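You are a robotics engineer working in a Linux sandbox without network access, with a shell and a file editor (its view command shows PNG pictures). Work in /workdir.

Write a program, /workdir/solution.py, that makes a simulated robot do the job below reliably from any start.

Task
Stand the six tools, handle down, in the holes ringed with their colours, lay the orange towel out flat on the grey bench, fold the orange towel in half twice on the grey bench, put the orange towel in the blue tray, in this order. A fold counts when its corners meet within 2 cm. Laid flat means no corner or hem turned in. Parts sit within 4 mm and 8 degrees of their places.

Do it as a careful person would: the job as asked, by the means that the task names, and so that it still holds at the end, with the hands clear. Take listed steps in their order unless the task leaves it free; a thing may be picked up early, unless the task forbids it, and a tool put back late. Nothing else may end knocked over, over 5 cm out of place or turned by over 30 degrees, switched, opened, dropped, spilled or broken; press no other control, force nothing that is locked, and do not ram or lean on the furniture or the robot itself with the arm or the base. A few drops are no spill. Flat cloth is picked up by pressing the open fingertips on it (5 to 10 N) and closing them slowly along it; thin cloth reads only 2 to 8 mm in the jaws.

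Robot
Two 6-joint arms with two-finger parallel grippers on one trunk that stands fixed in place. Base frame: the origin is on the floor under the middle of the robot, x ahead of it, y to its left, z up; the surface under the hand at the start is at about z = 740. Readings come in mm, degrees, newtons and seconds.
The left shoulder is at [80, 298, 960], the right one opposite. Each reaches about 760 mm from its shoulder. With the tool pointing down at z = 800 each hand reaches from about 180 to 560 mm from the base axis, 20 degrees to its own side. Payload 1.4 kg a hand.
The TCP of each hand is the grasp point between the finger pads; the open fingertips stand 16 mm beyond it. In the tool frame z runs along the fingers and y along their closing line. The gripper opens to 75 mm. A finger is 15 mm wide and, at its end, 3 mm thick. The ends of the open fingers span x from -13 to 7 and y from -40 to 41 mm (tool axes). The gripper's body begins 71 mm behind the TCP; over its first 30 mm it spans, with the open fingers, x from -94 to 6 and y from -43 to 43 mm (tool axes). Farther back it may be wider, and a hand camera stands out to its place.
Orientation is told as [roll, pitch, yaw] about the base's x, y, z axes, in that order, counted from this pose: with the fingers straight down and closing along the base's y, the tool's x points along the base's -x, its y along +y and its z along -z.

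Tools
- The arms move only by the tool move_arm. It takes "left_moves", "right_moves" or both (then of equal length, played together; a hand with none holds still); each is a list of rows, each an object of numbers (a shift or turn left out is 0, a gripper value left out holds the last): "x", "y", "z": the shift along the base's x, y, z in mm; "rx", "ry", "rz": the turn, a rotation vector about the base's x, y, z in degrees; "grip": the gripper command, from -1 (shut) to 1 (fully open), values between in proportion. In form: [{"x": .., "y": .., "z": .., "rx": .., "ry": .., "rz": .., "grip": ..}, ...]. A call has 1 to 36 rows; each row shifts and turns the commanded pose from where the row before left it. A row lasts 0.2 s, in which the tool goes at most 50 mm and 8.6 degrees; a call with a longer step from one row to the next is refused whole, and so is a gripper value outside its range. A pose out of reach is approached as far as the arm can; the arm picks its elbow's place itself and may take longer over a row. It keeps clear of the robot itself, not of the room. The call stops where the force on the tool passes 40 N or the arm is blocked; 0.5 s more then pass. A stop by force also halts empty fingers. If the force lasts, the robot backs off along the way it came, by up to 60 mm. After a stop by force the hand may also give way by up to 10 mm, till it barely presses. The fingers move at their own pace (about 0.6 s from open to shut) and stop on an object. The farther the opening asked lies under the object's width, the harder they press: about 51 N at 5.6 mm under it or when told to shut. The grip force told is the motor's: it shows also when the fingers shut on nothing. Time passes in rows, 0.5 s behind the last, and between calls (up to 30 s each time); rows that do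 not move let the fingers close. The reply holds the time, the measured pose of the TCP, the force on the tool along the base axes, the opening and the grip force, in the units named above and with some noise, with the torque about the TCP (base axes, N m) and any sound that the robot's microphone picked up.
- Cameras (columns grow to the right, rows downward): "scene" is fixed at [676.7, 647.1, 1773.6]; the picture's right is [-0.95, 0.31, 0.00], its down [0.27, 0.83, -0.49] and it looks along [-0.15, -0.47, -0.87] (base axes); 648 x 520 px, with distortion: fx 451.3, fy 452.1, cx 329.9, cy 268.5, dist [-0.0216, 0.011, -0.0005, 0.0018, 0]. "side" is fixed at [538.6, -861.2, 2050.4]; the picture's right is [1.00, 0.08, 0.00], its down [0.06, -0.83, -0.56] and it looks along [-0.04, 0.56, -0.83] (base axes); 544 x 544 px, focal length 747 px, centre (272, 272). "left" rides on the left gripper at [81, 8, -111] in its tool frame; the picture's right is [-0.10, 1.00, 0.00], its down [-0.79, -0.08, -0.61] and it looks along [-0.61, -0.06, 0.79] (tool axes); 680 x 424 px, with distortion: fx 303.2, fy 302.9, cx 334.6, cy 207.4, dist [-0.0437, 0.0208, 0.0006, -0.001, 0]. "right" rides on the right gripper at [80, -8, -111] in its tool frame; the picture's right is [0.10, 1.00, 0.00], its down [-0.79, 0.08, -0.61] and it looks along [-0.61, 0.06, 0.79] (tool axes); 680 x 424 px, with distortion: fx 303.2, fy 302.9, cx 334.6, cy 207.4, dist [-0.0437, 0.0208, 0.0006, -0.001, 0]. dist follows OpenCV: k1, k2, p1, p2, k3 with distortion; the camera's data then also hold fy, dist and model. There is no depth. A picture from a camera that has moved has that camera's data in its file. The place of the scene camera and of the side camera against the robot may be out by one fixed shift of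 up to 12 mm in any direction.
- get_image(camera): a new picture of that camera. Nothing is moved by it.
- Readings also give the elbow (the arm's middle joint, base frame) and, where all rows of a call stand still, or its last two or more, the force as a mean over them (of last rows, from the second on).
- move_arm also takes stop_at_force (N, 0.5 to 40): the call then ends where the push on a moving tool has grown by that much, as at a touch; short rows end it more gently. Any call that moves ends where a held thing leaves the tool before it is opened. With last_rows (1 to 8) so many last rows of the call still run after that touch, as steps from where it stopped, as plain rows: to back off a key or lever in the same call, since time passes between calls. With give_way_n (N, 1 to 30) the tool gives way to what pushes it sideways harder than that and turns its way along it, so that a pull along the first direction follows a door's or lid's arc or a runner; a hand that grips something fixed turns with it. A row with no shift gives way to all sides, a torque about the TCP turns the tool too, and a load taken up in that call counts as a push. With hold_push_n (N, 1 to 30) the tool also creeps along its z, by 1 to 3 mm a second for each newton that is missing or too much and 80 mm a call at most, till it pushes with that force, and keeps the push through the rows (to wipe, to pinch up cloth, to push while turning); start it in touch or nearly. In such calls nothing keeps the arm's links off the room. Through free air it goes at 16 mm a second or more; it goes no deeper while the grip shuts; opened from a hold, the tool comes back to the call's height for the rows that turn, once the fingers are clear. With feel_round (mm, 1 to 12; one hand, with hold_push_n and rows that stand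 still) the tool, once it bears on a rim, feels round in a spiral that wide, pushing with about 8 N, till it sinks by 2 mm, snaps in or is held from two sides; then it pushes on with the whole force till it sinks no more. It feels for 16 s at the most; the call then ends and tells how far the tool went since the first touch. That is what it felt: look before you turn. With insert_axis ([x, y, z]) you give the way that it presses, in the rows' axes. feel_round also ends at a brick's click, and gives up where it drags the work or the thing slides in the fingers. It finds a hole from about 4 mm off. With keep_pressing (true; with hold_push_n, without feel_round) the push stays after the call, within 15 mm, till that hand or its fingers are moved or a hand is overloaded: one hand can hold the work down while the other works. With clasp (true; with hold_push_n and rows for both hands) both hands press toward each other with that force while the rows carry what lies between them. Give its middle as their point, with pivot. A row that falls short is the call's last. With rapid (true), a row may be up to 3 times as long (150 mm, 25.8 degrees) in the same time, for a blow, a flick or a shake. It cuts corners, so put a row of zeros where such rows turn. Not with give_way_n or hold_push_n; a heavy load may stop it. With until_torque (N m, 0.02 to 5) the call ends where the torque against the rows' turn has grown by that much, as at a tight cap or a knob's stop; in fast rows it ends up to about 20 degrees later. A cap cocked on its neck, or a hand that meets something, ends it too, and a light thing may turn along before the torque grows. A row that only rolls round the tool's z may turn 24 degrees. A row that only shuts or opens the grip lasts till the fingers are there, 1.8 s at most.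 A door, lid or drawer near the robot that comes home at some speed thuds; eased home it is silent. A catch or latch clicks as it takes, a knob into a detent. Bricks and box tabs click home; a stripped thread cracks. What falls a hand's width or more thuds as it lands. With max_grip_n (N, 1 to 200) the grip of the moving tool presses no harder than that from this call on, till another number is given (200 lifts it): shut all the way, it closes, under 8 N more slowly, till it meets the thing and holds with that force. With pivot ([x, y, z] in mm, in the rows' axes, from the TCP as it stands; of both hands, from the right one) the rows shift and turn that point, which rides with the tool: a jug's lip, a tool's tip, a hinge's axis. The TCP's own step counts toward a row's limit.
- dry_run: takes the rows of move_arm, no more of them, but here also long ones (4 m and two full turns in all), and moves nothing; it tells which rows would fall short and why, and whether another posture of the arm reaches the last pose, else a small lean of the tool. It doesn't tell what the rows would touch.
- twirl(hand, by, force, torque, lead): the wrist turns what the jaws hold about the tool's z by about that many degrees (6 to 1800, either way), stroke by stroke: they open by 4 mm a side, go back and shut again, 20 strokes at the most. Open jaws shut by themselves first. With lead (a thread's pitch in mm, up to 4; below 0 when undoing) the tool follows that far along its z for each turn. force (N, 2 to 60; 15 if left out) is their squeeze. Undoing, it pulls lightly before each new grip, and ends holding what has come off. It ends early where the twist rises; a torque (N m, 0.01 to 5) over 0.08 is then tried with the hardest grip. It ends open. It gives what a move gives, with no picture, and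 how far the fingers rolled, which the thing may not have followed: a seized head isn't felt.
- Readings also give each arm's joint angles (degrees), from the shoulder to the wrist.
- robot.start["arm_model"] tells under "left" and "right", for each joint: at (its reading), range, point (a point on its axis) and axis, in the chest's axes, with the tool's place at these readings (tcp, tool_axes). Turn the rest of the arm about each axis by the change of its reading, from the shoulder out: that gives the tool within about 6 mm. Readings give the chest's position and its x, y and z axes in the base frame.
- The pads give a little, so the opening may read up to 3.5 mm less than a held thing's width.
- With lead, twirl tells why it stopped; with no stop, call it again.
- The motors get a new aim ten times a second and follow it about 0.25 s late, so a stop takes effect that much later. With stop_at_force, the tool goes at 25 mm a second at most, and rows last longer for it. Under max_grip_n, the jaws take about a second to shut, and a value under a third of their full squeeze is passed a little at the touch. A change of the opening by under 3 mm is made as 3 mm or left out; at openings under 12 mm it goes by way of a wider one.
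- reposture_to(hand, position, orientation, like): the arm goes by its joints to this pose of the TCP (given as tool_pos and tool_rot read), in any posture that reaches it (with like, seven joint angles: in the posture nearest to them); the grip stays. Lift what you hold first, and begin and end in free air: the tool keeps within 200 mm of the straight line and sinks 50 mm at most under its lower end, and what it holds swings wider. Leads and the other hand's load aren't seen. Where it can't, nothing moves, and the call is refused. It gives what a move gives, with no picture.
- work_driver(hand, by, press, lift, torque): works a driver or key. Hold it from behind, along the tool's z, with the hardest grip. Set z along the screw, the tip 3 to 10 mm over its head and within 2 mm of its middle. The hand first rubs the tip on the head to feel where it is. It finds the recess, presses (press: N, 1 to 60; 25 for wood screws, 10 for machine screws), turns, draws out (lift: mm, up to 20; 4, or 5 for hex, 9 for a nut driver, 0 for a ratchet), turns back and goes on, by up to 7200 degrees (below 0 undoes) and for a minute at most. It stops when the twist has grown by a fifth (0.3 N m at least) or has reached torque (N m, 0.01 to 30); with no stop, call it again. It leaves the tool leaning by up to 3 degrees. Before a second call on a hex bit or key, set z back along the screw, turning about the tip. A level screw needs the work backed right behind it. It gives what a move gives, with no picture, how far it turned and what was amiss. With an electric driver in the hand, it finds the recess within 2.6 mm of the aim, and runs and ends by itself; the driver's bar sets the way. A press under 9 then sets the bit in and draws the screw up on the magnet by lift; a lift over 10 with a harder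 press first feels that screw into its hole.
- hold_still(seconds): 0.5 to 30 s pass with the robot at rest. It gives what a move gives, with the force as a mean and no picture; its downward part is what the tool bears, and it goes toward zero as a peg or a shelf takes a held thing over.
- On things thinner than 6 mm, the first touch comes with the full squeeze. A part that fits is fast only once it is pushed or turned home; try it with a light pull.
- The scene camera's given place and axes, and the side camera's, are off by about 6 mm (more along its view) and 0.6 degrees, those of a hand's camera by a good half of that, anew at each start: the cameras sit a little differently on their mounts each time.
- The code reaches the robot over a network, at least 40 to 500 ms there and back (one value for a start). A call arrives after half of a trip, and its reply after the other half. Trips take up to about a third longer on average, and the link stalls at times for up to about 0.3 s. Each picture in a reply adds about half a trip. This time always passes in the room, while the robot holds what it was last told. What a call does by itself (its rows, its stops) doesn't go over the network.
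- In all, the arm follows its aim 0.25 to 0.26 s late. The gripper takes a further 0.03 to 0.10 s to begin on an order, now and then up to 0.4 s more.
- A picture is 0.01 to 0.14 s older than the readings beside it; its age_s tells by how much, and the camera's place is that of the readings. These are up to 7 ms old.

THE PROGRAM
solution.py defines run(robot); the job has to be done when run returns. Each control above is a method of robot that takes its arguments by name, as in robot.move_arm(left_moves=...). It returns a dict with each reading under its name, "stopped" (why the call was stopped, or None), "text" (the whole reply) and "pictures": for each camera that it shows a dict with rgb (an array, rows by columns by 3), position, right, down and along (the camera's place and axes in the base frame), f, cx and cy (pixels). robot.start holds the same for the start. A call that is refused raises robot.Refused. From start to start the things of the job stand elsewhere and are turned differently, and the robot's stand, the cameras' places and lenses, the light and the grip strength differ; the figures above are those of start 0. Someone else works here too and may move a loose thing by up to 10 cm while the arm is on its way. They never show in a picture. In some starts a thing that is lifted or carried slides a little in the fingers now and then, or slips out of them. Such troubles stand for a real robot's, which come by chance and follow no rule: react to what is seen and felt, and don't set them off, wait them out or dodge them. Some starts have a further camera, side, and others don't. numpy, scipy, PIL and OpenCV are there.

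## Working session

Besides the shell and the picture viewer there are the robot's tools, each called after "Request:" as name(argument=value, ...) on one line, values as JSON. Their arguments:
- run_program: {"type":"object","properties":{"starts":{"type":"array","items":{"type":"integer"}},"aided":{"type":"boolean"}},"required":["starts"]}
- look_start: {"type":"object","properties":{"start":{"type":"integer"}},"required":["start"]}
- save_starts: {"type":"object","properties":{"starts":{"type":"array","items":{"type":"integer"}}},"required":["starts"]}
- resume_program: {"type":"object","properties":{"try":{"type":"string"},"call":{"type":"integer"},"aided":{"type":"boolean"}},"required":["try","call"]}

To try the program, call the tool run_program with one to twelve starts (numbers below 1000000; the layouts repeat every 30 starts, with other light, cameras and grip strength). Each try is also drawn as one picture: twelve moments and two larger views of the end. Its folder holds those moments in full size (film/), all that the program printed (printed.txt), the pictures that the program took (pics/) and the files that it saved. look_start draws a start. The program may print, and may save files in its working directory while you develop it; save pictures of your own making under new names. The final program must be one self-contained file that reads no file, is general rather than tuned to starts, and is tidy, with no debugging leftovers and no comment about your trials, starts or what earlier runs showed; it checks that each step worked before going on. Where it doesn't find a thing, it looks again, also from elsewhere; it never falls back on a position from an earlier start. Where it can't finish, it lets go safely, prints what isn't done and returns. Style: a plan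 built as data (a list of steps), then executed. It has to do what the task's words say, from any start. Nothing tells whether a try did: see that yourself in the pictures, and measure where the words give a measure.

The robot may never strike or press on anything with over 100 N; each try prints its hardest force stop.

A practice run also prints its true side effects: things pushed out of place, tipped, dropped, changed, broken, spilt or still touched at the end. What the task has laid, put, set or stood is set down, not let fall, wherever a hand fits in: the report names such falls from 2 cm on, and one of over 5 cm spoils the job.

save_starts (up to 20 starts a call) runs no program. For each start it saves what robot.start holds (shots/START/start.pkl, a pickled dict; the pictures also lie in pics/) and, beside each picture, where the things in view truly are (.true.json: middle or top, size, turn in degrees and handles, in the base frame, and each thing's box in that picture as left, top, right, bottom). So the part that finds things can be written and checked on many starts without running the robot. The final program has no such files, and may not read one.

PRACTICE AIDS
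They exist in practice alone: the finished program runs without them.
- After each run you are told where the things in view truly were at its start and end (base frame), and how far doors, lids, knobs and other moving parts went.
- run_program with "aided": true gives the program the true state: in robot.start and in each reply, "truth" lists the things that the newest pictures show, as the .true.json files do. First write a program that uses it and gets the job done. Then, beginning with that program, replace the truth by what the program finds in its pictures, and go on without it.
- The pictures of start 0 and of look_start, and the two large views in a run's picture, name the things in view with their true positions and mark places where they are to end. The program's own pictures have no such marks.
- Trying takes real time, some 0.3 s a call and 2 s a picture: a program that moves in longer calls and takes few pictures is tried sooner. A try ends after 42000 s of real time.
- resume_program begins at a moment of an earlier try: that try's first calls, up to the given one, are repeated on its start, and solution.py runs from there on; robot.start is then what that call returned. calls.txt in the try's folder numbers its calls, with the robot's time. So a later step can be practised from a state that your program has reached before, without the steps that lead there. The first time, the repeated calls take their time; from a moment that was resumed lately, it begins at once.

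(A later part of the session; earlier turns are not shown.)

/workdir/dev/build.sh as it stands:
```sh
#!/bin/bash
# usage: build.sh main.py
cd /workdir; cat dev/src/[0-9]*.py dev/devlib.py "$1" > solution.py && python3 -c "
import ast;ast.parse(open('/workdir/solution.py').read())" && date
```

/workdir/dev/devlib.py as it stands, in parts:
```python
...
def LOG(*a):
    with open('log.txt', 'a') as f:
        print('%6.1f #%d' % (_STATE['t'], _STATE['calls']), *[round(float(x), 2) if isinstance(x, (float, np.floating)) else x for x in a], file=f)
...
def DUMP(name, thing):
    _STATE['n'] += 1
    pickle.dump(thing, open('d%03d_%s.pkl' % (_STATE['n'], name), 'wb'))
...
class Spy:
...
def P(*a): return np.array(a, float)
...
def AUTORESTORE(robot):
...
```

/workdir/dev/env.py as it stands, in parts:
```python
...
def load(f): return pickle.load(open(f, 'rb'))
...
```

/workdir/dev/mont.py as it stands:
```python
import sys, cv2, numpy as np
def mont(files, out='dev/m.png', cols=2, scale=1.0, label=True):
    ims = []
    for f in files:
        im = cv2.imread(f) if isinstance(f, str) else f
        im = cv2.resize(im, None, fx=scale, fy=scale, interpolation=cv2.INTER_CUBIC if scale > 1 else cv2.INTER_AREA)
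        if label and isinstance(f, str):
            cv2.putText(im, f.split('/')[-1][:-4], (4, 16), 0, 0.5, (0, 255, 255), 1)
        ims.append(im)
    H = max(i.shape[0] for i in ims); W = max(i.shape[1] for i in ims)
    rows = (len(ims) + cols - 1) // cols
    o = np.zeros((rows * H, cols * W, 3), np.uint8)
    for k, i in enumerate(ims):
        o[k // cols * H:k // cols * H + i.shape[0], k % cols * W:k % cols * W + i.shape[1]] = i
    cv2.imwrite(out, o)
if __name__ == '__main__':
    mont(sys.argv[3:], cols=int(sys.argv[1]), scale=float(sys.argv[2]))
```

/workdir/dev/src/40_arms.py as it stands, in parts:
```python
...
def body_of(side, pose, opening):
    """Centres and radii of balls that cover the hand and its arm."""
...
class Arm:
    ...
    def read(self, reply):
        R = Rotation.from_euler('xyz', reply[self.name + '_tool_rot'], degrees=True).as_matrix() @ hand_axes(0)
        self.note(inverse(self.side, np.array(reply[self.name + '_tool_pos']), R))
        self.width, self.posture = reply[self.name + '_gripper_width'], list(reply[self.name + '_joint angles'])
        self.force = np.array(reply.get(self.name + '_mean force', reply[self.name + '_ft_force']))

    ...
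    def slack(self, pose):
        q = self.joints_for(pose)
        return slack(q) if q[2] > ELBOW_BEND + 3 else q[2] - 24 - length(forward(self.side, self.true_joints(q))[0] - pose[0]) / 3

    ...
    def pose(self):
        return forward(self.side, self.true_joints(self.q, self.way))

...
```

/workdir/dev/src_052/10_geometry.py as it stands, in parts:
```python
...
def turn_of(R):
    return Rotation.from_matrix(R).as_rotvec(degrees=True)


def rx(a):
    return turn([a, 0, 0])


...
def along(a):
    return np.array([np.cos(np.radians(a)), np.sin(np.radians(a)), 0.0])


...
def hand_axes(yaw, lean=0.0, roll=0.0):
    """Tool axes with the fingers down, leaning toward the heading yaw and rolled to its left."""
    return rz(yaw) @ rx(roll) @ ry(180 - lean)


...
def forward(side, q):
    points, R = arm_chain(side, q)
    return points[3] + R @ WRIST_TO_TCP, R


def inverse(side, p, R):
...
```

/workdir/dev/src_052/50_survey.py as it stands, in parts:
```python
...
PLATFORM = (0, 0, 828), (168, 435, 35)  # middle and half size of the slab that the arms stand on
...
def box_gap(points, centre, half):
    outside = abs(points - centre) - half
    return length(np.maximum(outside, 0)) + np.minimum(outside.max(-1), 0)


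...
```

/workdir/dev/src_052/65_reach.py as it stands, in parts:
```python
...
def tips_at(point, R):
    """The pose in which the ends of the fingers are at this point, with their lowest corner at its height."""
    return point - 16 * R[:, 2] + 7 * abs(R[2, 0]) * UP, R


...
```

```bash
cd /workdir; cat dev/fp.py; grep -E "tray r|tray [a-z]+ \[" runs/052_start19/log.txt | tail -8; grep -E " hem | tip " runs/052_start6/log.txt | sed -n 6,16p | cut -c1-230; grep -E " hem | tip " runs/052_start18/log.txt | sed -n 4,9p | cut -c1-230;  grep -E " hem | tip " runs/052_start0/log.txt | sed -n 4,9p | cut -c1-230; python3 dev/fp.py 052 3 19:48 6:18 18:12 0:12 10:29 18:14
```

```text
exec(open('/workdir/dev/env.py').read())
# usage: fp.py run start:number ...   footprint maps
ims=[]
for a in sys.argv[3:]:
    s,n=a.split(':')
    vs=load(glob.glob(f'/workdir/runs/{sys.argv[1]}_start{s}/d{int(n):03d}_*.pkl')[0])
    f=towel_footprint(vs)
    im=np.zeros((*f.plan.shape,3),np.uint8); im[f.bare]=(90,90,90); im[f.covered]=(40,120,230); im[f.covered&f.creased]=(0,60,140)
    for v in vs:
        m=f.plan.lay(v,v.towel.astype(np.float32),BENCH+4)>0.5
        cv2.drawContours(im,cv2.findContours(m.astype(np.uint8),cv2.RETR_LIST,1)[0],-1,{'left':(0,255,0),'right':(255,255,0),'scene':(255,0,255),'side':(255,255,255)}[v.name],1)
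    for tip in f.tips(): cv2.circle(im,tuple(f.plan.index(tip.point)[::-1].astype(int).tolist()),3,(0,0,255),-1)
    i0,j0=f.plan.index([150,-300]).astype(int); i1,j1=f.plan.index([730,260]).astype(int)
    im=cv2.resize(im[i0:i1,j0:j1][::-1,::-1],None,fx=1.5,fy=1.5,interpolation=cv2.INTER_NEAREST)
    cv2.putText(im,a,(5,22),0,.7,(0,255,255),2); ims.append(im)
mont(ims,'/workdir/dev/m.png',int(sys.argv[2]),1)
 426.0 #197    tray rs [ 421.3 -404.9] 0.23 [248. 304. 248. 312.] 0.92
 480.2 #223    tray rs [ 421.2 -404.9] 0.23 [248. 304. 248. 312.] 0.92
 590.7 #282    tray rss [ 421.6 -405.4] -0.11 [248. 304. 280. 320.] 0.93
 608.7 #293    tray rss [ 420.4 -409.8] 0.9 [240. 312. 304. 256.] 0.78
 623.4 #301    tray rs [ 414.  -412.5] 0.58 [  0. 232.  88. 176.] 0.74
 628.7 #304    tray r [ 414.  -412.5] -0.34 [0. 0. 0. 0.] 0.0
 628.7 #304    tray r [ 555. -219.] 0.0 [0. 0. 0. 0.] 0.0
 628.7 #304    tray r [ 555. -219.] 90.0 [0. 0. 0. 0.] 0.0
 182.4 #93   hem [346. 150. 740.] [ 346. -140.  740.] 290.0 [42.2 43.4] 0.8 0.1 0.0 91732.0
 182.4 #93   hem [346. 150. 740.] [ 350. -134.  740.] 284.03 [41.4 46.1] 0.8 0.8 0.0 91732.0
 189.0 #95   tip left [342. 154. 740.] -47.28 0.07 seen [346. 156. 740.] -51.14 0.08 | [[343,156,743],[342,-139,749],[624,-159,759],[608,131,761]] 0.72
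 203.2 #102   tip right [ 346. -140.  740.] 46.65 0.1 seen [ 334. -126.  740.] 42.83 0.06 | [[370,125,786],[333,-126,750],[617,-155,759],[598,137,761]] 0.7
 308.8 #146   hem [270. 132. 740.] [ 250. -154.  740.] 286.7 [53.1 49.2] 0.12 0.23 0.0 121884.0
 308.8 #146   hem [270. 132. 740.] [ 372. -172.  740.] 320.66 [30.5 26.3] 0.12 0.28 45.2 121884.0
 308.8 #146   hem [270. 132. 740.] [ 260. -152.  740.] 284.18 [51.1 43.2] 0.12 0.8 0.0 121884.0
 308.8 #146   hem [278. 130. 740.] [ 250. -154.  740.] 285.38 [48.4 47.5] 0.8 0.23 0.0 121884.0
 308.8 #146   hem [278. 130. 740.] [ 372. -172.  740.] 316.29 [25.5 25. ] 0.8 0.28 45.2 121884.0
 308.8 #146   hem [278. 130. 740.] [ 260. -152.  740.] 282.57 [46.5 41.6] 0.8 0.8 0.0 121884.0
 316.1 #148   tip left [270. 132. 740.] -40.94 0.12 seen [272. 138. 740.] -42.3 0.05 | [[270,136,743],[253,-141,752],[614,-187,743],[684,97,743]] 0.98
 210.9 #110   hem [308.  58. 740.] [ 368. -246.  740.] 309.86 [38.5 27.2] 0.1 0.11 0.0 92384.0
 210.9 #110   hem [308.  58. 740.] [ 360. -228.  740.] 290.69 [39.3 46.6] 0.1 0.8 0.0 92384.0
 210.9 #110   hem [314.  56. 740.] [ 368. -246.  740.] 306.79 [36.  26.2] 0.8 0.11 0.0 92384.0
 210.9 #110   hem [314.  56. 740.] [ 360. -228.  740.] 287.7 [36.9 45.5] 0.8 0.8 0.0 92384.0
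 217.9 #112   tip left [308.  58. 740.] -40.35 0.1 seen [304.  64. 740.] -39.95 0.06 | [[312,61,743],[362,-200,743],[620,-232,757],[603,49,779]] 0.76
 234.0 #121   tip right [ 368. -246.  740.] 73.97 0.11 seen [ 360. -212.  740.] 71.22 0.8 | [[341,37,783],[356,-191,743],[612,-226,757],[588,54,780]] 0.71
 249.3 #112   hem [370. 124. 740.] [ 340. -158.  740.] 283.59 [68.6 45. ] 0.23 0.12 60.0 88284.0
 249.3 #112   hem [370. 124. 740.] [ 346. -156.  740.] 281.03 [67.4 42.8] 0.23 0.8 60.0 88284.0
 249.3 #112   hem [384. 130. 740.] [ 340. -158.  740.] 291.34 [52.6 42.4] 0.8 0.12 80.0 88284.0
 249.3 #112   hem [384. 130. 740.] [ 346. -156.  740.] 288.51 [51.5 40.1] 0.8 0.8 80.0 88284.0
 257.4 #114   tip left [370. 124. 740.] -27.5 0.23 seen [376. 110. 740.] -29.8 0.8 | [[378,136,757],[340,-155,747],[629,-206,764],[620,83,765]] 0.69
 281.5 #123   tip right [ 340. -158.  740.] 38.95 0.12 seen [ 336. -148.  740.] 39.41 0.07 | [[409,112,786],[332,-146,747],[627,-198,762],[608,87,766]] 0.63
```

View /workdir/dev/m.png

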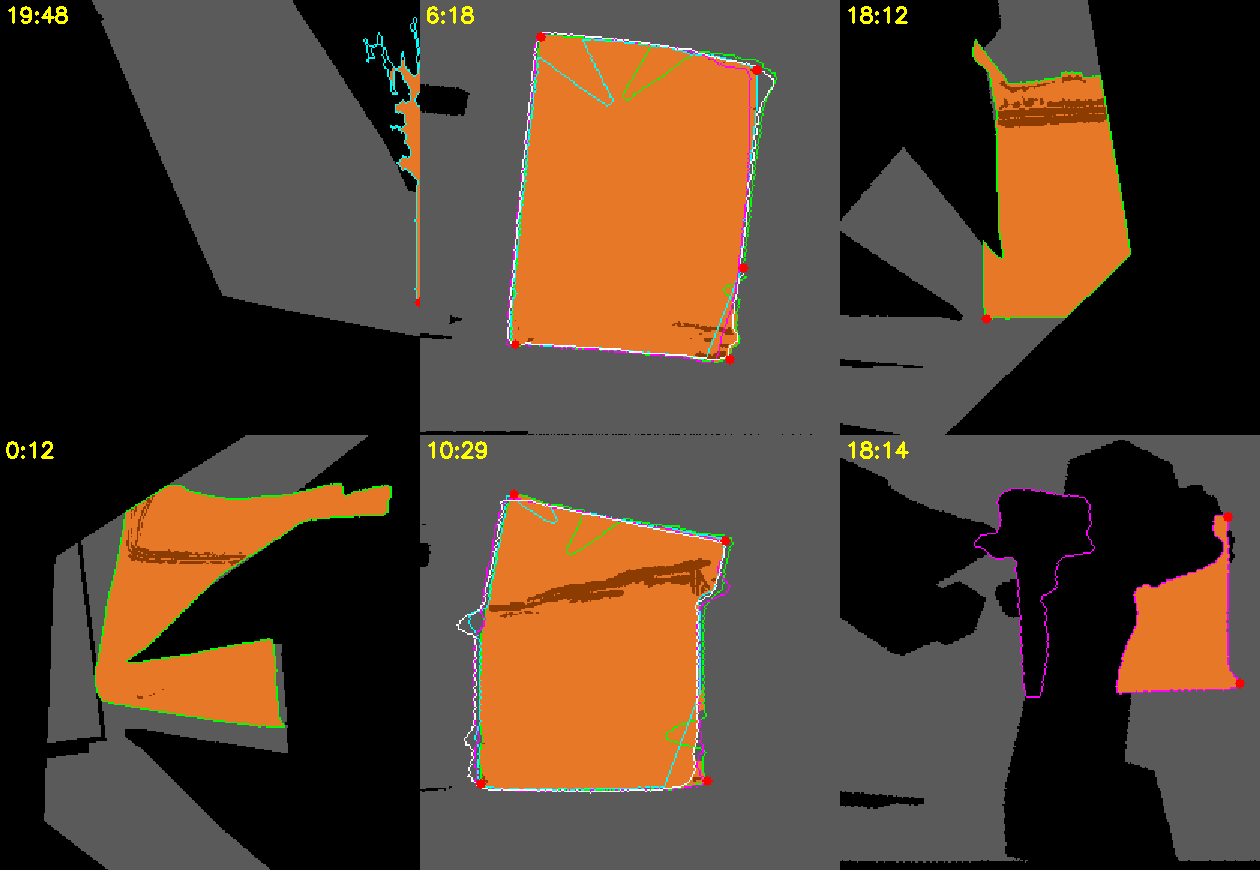

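```bash
cd /workdir/dev; cat > t8.py <<'E'
def run(robot):
    robot = Spy(robot)
    scene, = AUTORESTORE(robot); rig = scene.rig
    rng = np.random.default_rng(1); out = []
    def gap(poses):
        (a, ra), (b, rb) = [body_of(arm.side, poses[arm], 5) for arm in (rig.left, rig.right)]
        return (cdist(a, b) - ra[:, None] - rb).min()
    now = {arm: forward(arm.side, arm.aim) for arm in rig.arms.values()}
    while len(out) < 420:
        kind = rng.choice(3, p=[0.55, 0.25, 0.2]); z = rng.uniform(760, 1000)
        if kind == 0:
            c = P(rng.uniform(390, 440), rng.uniform(-220, 30), z); d = P(-131, rng.uniform(-15, 15), 0)
            Rs = rx(rng.uniform(-30, 30)) @ hand_axes(rng.uniform(-30, 30), rng.uniform(-10, 35)), rx(rng.uniform(-30, 30)) @ hand_axes(rng.uniform(-20, 40), rng.uniform(0, 40))
        elif kind == 1:
            c = P(rng.uniform(270, 480), rng.uniform(-130, 30), z); d = rng.uniform(70, 100) * along(90 + rng.uniform(-15, 15))
            Rs = hand_axes(-90 + rng.uniform(-30, 30), rng.uniform(0, 30)), hand_axes(90 + rng.uniform(-30, 30), rng.uniform(0, 30))
        else:
            c = P(rng.uniform(300, 500), rng.uniform(-180, 180), z); d = rng.uniform(70, 160) * along(rng.uniform(0, 180)) + P(0, 0, rng.uniform(-50, 50))
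            Rs = hand_axes(rng.uniform(-100, 70), rng.uniform(0, 30)), hand_axes(rng.uniform(-70, 100), rng.uniform(0, 30))
        poses = {rig.left: tips_at(c + d, Rs[0]), rig.right: tips_at(c - d, Rs[1])}
        if min(slack(inverse(a.side, *p)) for a, p in poses.items()) < 4 or not 0 < gap(poses) < 55: continue
        rows = {a.name + '_moves': [dict(zip(('x', 'y', 'z', 'rx', 'ry', 'rz'), np.append(p[0] - now[a][0], turn_of(p[1] @ now[a][1].T)).tolist()), grip=-1)] for a, p in poses.items()}
        try: text = robot.dry_run(**rows)['text']
        except robot.Refused as e: text = 'REFUSED %s' % e
        out.append((kind, poses[rig.left], poses[rig.right], gap(poses), text))
        if len(out) < 8: LOG(kind, gap(poses), text[:600])
    DUMP('dry', out)
E
./build.sh dev/t8.py
```

```text
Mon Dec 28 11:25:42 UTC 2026
```

Request:
resume_program(try="runs/052_start5", call=29)

```text
start 5: the program ran to its end; ended at 140 s after 420 calls; force stops 0; side effects: none; picture: runs/055_start5/film.png
truly, at the start (base frame, mm): tool stand middle [501.0, 239.0, 772.0], turned -93.0 degrees; red mop brush middle [216.0, 254.0, 770.0], turned -3.0 degrees; blue ball stylus middle [259.0, 254.0, 770.0], turned -3.0 degrees; yellow sponge stick middle [302.0, 251.0, 770.0], turned -3.0 degrees; green rubber shaper middle [345.0, 253.0, 770.0], turned -3.0 degrees; purple liner brush middle [388.0, 247.0, 770.0], turned -3.0 degrees; black hole punch middle [431.0, 245.0, 770.0], turned -3.0 degrees; orange towel middle [457.0, 22.0, 763.0], its own corners [[386.0, 70.0, 743.0], [453.0, -39.0, 745.0], [579.0, -75.0, 747.0], [462.0, 134.0, 806.0]], 28% lying open; grey bench top [480.0, 15.0, 740.0], turned -90.0 degrees; blue tray top [373.0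, -318.0, 744.0], turned -95.0 degrees; tool board middle [365.0, 245.0, 754.0], turned -93.0 degrees; blue tray middle [373.0, -318.0, 755.0], turned -95.0 degrees
truly, at the end (base frame, mm): tool stand middle [501.0, 239.0, 772.0], turned -93.0 degrees; red mop brush middle [216.0, 254.0, 770.0], turned -3.0 degrees; blue ball stylus middle [259.0, 254.0, 770.0], turned -3.0 degrees; yellow sponge stick middle [302.0, 251.0, 770.0], turned -3.0 degrees; green rubber shaper middle [345.0, 253.0, 770.0], turned -3.0 degrees; purple liner brush middle [388.0, 247.0, 770.0], turned -3.0 degrees; black hole punch middle [431.0, 245.0, 770.0], turned -3.0 degrees; orange towel middle [457.0, 22.0, 763.0], its own corners [[386.0, 70.0, 743.0], [453.0, -39.0, 745.0], [579.0, -75.0, 747.0], [462.0, 134.0, 806.0]], 28% lying open; grey bench top [480.0, 15.0, 740.0], turned -90.0 degrees; blue tray top [373.0, -318.0, 744.0], turned -95.0 degrees; blue tray middle [373.0, -318.0, 755.0], turned -95.0 degrees; tool board middle [365.0, 245.0, 754.0], turned -93.0 degrees
```

```bash
cd /workdir; d=$(ls -dt runs/* | head -1); echo $d; cat $d/log.txt | cut -c1-700 | head -40
```

```text
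runs/055_start5
  59.2 #29 restored (np.float64(0.6605551275465397), '/workdir/runs/052_start5/cp_29.pkl')
  59.2 #30 0 47.42 every row is in reach
  59.2 #31 1 33.04 every row is in reach
  59.2 #32 0 24.19 every row is in reach
  59.2 #33 2 42.68 every row is in reach
  59.2 #34 0 33.22 every row is in reach
  59.2 #35 1 36.86 every row is in reach
  59.2 #36 0 34.38 every row is in reach
  59.2 #51   REPLY {'left hand would fall short': 'row 1 (row 1: the arm would meet the other arm; short by 11.0 mm and 1.0 degrees; another posture of the arm reaches the last pose)'}
  59.2 #72   REPLY {'left hand would fall short': 'row 1 (row 1: the arm would meet the other arm; short by 15.0 mm and 1.0 degrees; another posture of the arm reaches the last pose)', 'right hand would fall short': 'row 1 (row 1: the arm would meet the other arm; short by 11.0 mm and 1.0 degrees; another posture of the arm reaches the last pose)'}
  59.2 #76   REPLY {'left hand would fall short': 'row 1 (row 1: the arm would meet the other arm; short by 27.0 mm and 2.0 degrees; another posture of the arm reaches the last pose)', 'right hand would fall short': 'row 1 (row 1: the arm would meet the other arm; short by 9.0 mm and 1.0 degrees; another posture of the arm reaches the last pose)'}
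  59.2 #118   REPLY {'left hand would fall short': 'row 1 (row 1: the arm would meet the other arm; short by 18.0 mm and 1.0 degrees; another posture of the arm reaches the last pose)', 'right hand would fall short': 'row 1 (row 1: the arm would meet the other arm; short by 10.0 mm and 0.0 degrees; another posture of the arm reaches the last pose)'}
  59.2 #159   REPLY {'left hand would fall short': "row 1 (row 1: the arm would meet the robot's body; short by 77.0 mm and 7.0 degrees; no clear posture reaches the last pose from here; it does with the tool turned by [7.0, 13.0, -3.0] degrees about the base axes)"}
  59.2 #175   REPLY {'left hand would fall short': 'row 1 (row 1: the arm would meet the other arm; short by 12.0 mm and 0.0 degrees; another posture of the arm reaches the last pose)'}
  59.2 #213   REPLY {'right hand would fall short': "row 1 (row 1: the arm would meet the robot's body; short by 127.0 mm and 10.0 degrees; no clear posture reaches the last pose from here)"}
  59.2 #232   REPLY {'left hand would fall short': "row 1 (row 1: the arm would meet the robot's body; short by 33.0 mm and 3.0 degrees; no clear posture reaches the last pose from here; it does with the tool turned by [-13.0, 5.0, -6.0] degrees about the base axes)"}
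  59.2 #260   REPLY {'left hand would fall short': 'row 1 (row 1: the arm would meet the other arm; short by 11.0 mm and 1.0 degrees; another posture of the arm reaches the last pose)'}
  59.2 #269   REPLY {'left hand would fall short': 'row 1 (row 1: the arm would meet the other arm; short by 104.0 mm and 3.0 degrees; no clear posture reaches the last pose from here; it does with the tool turned by [-12.0, 27.0, 0.0] degrees about the base axes)', 'right hand would fall short': 'row 1 (row 1: the arm would meet the other arm; short by 52.0 mm and 3.0 degrees; another posture of the arm reaches the last pose)'}
  59.2 #275   REPLY {'left hand would fall short': 'row 1 (row 1: the arm would meet the other arm; short by 16.0 mm and 3.0 degrees; another posture of the arm reaches the last pose)', 'right hand would fall short': 'row 1 (row 1: the arm would meet the other arm; short by 12.0 mm and 1.0 degrees; another posture of the arm reaches the last pose)'}
  59.2 #305   REPLY {'left hand would fall short': 'row 1 (row 1: the arm would meet the other arm; short by 6.0 mm and 0.0 degrees; another posture of the arm reaches the last pose)'}
  59.2 #312   REPLY {'right hand would fall short': "row 1 (row 1: the arm would meet the robot's body; short by 98.0 mm and 19.0 degrees; no clear posture reaches the last pose from here; it does with the tool turned by [-17.0, 23.0, 8.0] degrees about the base axes)"}
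  59.2 #325   REPLY {'left hand would fall short': "row 1 (row 1: the arm would meet the robot's body; short by 11.0 mm and 1.0 degrees; no clear posture reaches the last pose from here; it does with the tool turned by [-13.0, 1.0, -8.0] degrees about the base axes)"}
  59.2 #338   REPLY {'left hand would fall short': 'row 1 (row 1: the arm would meet the other arm; short by 15.0 mm and 1.0 degrees; another posture of the arm reaches the last pose)', 'right hand would fall short': 'row 1 (row 1: the arm would meet the other arm; short by 10.0 mm and 1.0 degrees; another posture of the arm reaches the last pose)'}
  59.2 #358   REPLY {'left hand would fall short': 'row 1 (row 1: the arm would meet the other arm; short by 22.0 mm and 4.0 degrees; another posture of the arm reaches the last pose)', 'right hand would fall short': 'row 1 (row 1: the arm would meet the other arm; short by 9.0 mm and 3.0 degrees; another posture of the arm reaches the last pose)'}
  59.2 #362   REPLY {'left hand would fall short': "row 1 (row 1: the arm would meet the robot's body; short by 53.0 mm and 2.0 degrees; no clear posture reaches the last pose from here; it does with the tool turned by [0.0, 15.0, -3.0] degrees about the base axes)"}
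  59.2 #368   REPLY {'left hand would fall short': 'row 1 (row 1: the arm would meet the other arm; short by 25.0 mm and 1.0 degrees; another posture of the arm reaches the last pose)', 'right hand would fall short': 'row 1 (row 1: the arm would meet the other arm; short by 19.0 mm and 2.0 degrees; another posture of the arm reaches the last pose)'}
  59.2 #372   REPLY {'left hand would fall short': 'row 1 (row 1: the arm would meet the other arm; short by 9.0 mm and 1.0 degrees; another posture of the arm reaches the last pose)'}
  59.2 #385   REPLY {'right hand would fall short': 'row 1 (row 1: the arm would meet the other arm; short by 11.0 mm and 0.0 degrees; another posture of the arm reaches the last pose)'}
  59.2 #386   REPLY {'left hand would fall short': 'row 1 (row 1: the arm would meet the other arm; short by 5.0 mm and 0.0 degrees; another posture of the arm reaches the last pose)'}
  59.2 #390   REPLY {'left hand would fall short': "row 1 (row 1: the arm would meet the robot's body; short by 9.0 mm and 0.0 degrees; no clear posture reaches the last pose from here; it does with the tool turned by [-13.0, 6.0, -3.0] degrees about the base axes)"}
  59.2 #391   REPLY {'right hand would fall short': 'row 1 (row 1: the arm would meet the other arm; short by 9.0 mm and 0.0 degrees; another posture of the arm reaches the last pose)'}
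  59.2 #394   REPLY {'left hand would fall short': 'row 1 (row 1: the arm would meet the other arm; short by 6.0 mm and 0.0 degrees; another posture of the arm reaches the last pose)'}
  59.2 #396   REPLY {'left hand would fall short': "row 1 (row 1: the arm would meet the robot's body; short by 14.0 mm and 1.0 degrees; no clear posture reaches the last pose from here; it does with the tool turned by [-9.0, 12.0, -2.0] degrees about the base axes)"}
  59.2 #410   REPLY {'right hand would fall short': 'row 1 (row 1: the arm would meet the other arm; short by 10.0 mm and 0.0 degrees; another posture of the arm reaches the last pose)'}
  59.2 #439   REPLY {'left hand would fall short': 'row 1 (row 1: the arm would meet the other arm; short by 6.0 mm and 1.0 degrees; another posture of the arm reaches the last pose)'}
```

```bash
cd /workdir; cat > dev/z3.py <<'E'
exec(open('/workdir/dev/env.py').read())
import re
out=load(glob.glob('/workdir/runs/055_start5/d*_dry.pkl')[0])
names=['upper','elbow','f0','f1','f2','f3','pitch','wrist','motor']
rows=[]
for kind,L,R,g,text in out:
    (a,ra),(b,rb)=body_of(1,L,5),body_of(-1,R,5)
    D=cdist(a,b)-ra[:,None]-rb; i,j=np.unravel_index(D.argmin(),D.shape)
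    n=lambda k,P,pose: names[k] if k<9 else str(((P[k]-pose[0])@pose[1]).astype(int).tolist())
    bad='other arm' in text
    if bad or (g<9 and kind==0): rows.append((not bad,kind,round(g),n(i,a,L),n(j,b,R),re.findall(r'short by (\d+)',text)))
    if 'body' in text: print('body',L[0],R[0],re.findall(r'(\w+) hand would',text),inverse(1,*L),inverse(-1,*R),[round((box_gap(p,*PLATFORM)-r).min()) for p,r in ((a,ra),(b,rb))])
for r in sorted(rows): print(r)
E
python3 dev/z3.py
```

```text
body [ 261.2 -202.1  795.7] [ 527.  -207.3  794.5] ['left'] [-69.2  45.9  89.7   7.8 -12.8 -38.5] [  2.9  53.3  72.2  42.7 -19.7  18. ] [-33, 142]
body [480.6  84.8 801.2] [162.1  82.4 777.1] ['right'] [-28.1  49.9  73.2  49.8 -16.2 -66. ] [ 77.9  34.7 107.7  25.3  18.9  55.8] [147, -32]
body [ 280.4 -128.3  786.4] [ 540.1 -146.5  786.6] ['left'] [-62.   41.3  96.1  15.9  -6.9 -37.1] [18.8 46.8 85.3 21.3  7.5 16. ] [-12, 152]
body [455.  159.3 847.8] [210.4 101.4 783.9] ['right'] [-20.3  28.8  99.1  32.2  -5.7 -15.2] [ 69.   36.8 102.7  19.4  -3.7  -9.5] [166, -6]
body [258.4 -84.7 819.5] [522.8 -59.1 819.3] ['left'] [-71.3  55.6  62.6  72.9 -36.6 -77.3] [ 21.2  45.6  82.9  21.2 -15.1  19.8] [-15, 154]
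body [ 291.9 -142.1  784.1] [ 559.5 -173.6  783.6] ['left'] [-64.5  45.3  89.   23.8 -19.8 -65.2] [11.4 74.4 30.7 67.5 -5.7 11.6] [-18, 102]
body [280.1 -95.9 780.5] [ 544.2 -115.5  779.7] ['left'] [-63.1  54.7  69.4  59.8 -20.4 -86.5] [16.7 66.  48.7 53.5 -8.1 19.6] [-10, 118]
body [ 283.2 -142.4  797.7] [ 549.3 -162.6  797.7] ['left'] [-68.   64.5  47.5  66.6 -27.2 -62.6] [ 12.4  58.7  58.3  48.9 -13.9 -14.5] [-12, 132]
(False, 0, 0, 'motor', 'f1', ['27', '9'])
(False, 0, 2, 'motor', 'elbow', ['5'])
(False, 0, 4, 'motor', 'elbow', ['25', '19'])
(False, 0, 6, 'motor', 'elbow', ['15', '10'])
(False, 0, 6, 'motor', 'elbow', ['15', '11'])
(False, 0, 7, 'motor', 'elbow', ['18', '10'])
(False, 0, 8, 'motor', 'elbow', ['11'])
(False, 0, 8, 'motor', 'elbow', ['6'])
(False, 0, 9, 'motor', 'elbow', ['12'])
(False, 0, 9, 'motor', 'f1', ['9'])
(False, 0, 10, 'motor', 'elbow', ['9'])
(False, 0, 15, 'motor', 'elbow', ['10'])
(False, 0, 20, 'motor', 'f2', ['11'])
(False, 0, 22, 'pitch', 'elbow', ['11'])
(False, 0, 39, 'motor', 'f1', ['6'])
(False, 2, 1, 'elbow', 'motor', ['16', '12'])
(False, 2, 2, 'pitch', 'elbow', ['22', '9'])
(False, 2, 14, 'motor', 'elbow', ['6'])
(False, 2, 24, 'pitch', '[96, -20, -133]', ['104', '52'])
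(True, 0, 0, 'motor', 'f2', [])
(True, 0, 1, 'motor', 'f3', [])
(True, 0, 2, '[-97, -29, -70]', '[96, 19, -134]', [])
(True, 0, 2, 'motor', 'pitch', [])
(True, 0, 2, 'motor', 'pitch', [])
(True, 0, 2, 'pitch', 'f1', [])
(True, 0, 4, '[-93, -43, -71]', '[96, 19, -134]', [])
(True, 0, 4, '[-95, -14, -54]', '[95, -19, -121]', [])
(True, 0, 4, 'motor', 'pitch', [])
(True, 0, 4, 'pitch', 'f2', [])
(True, 0, 6, '[-96, -16, -61]', '[96, 20, -134]', [])
(True, 0, 8, 'motor', 'elbow', [])
(True, 0, 8, 'motor', 'pitch', [])
```

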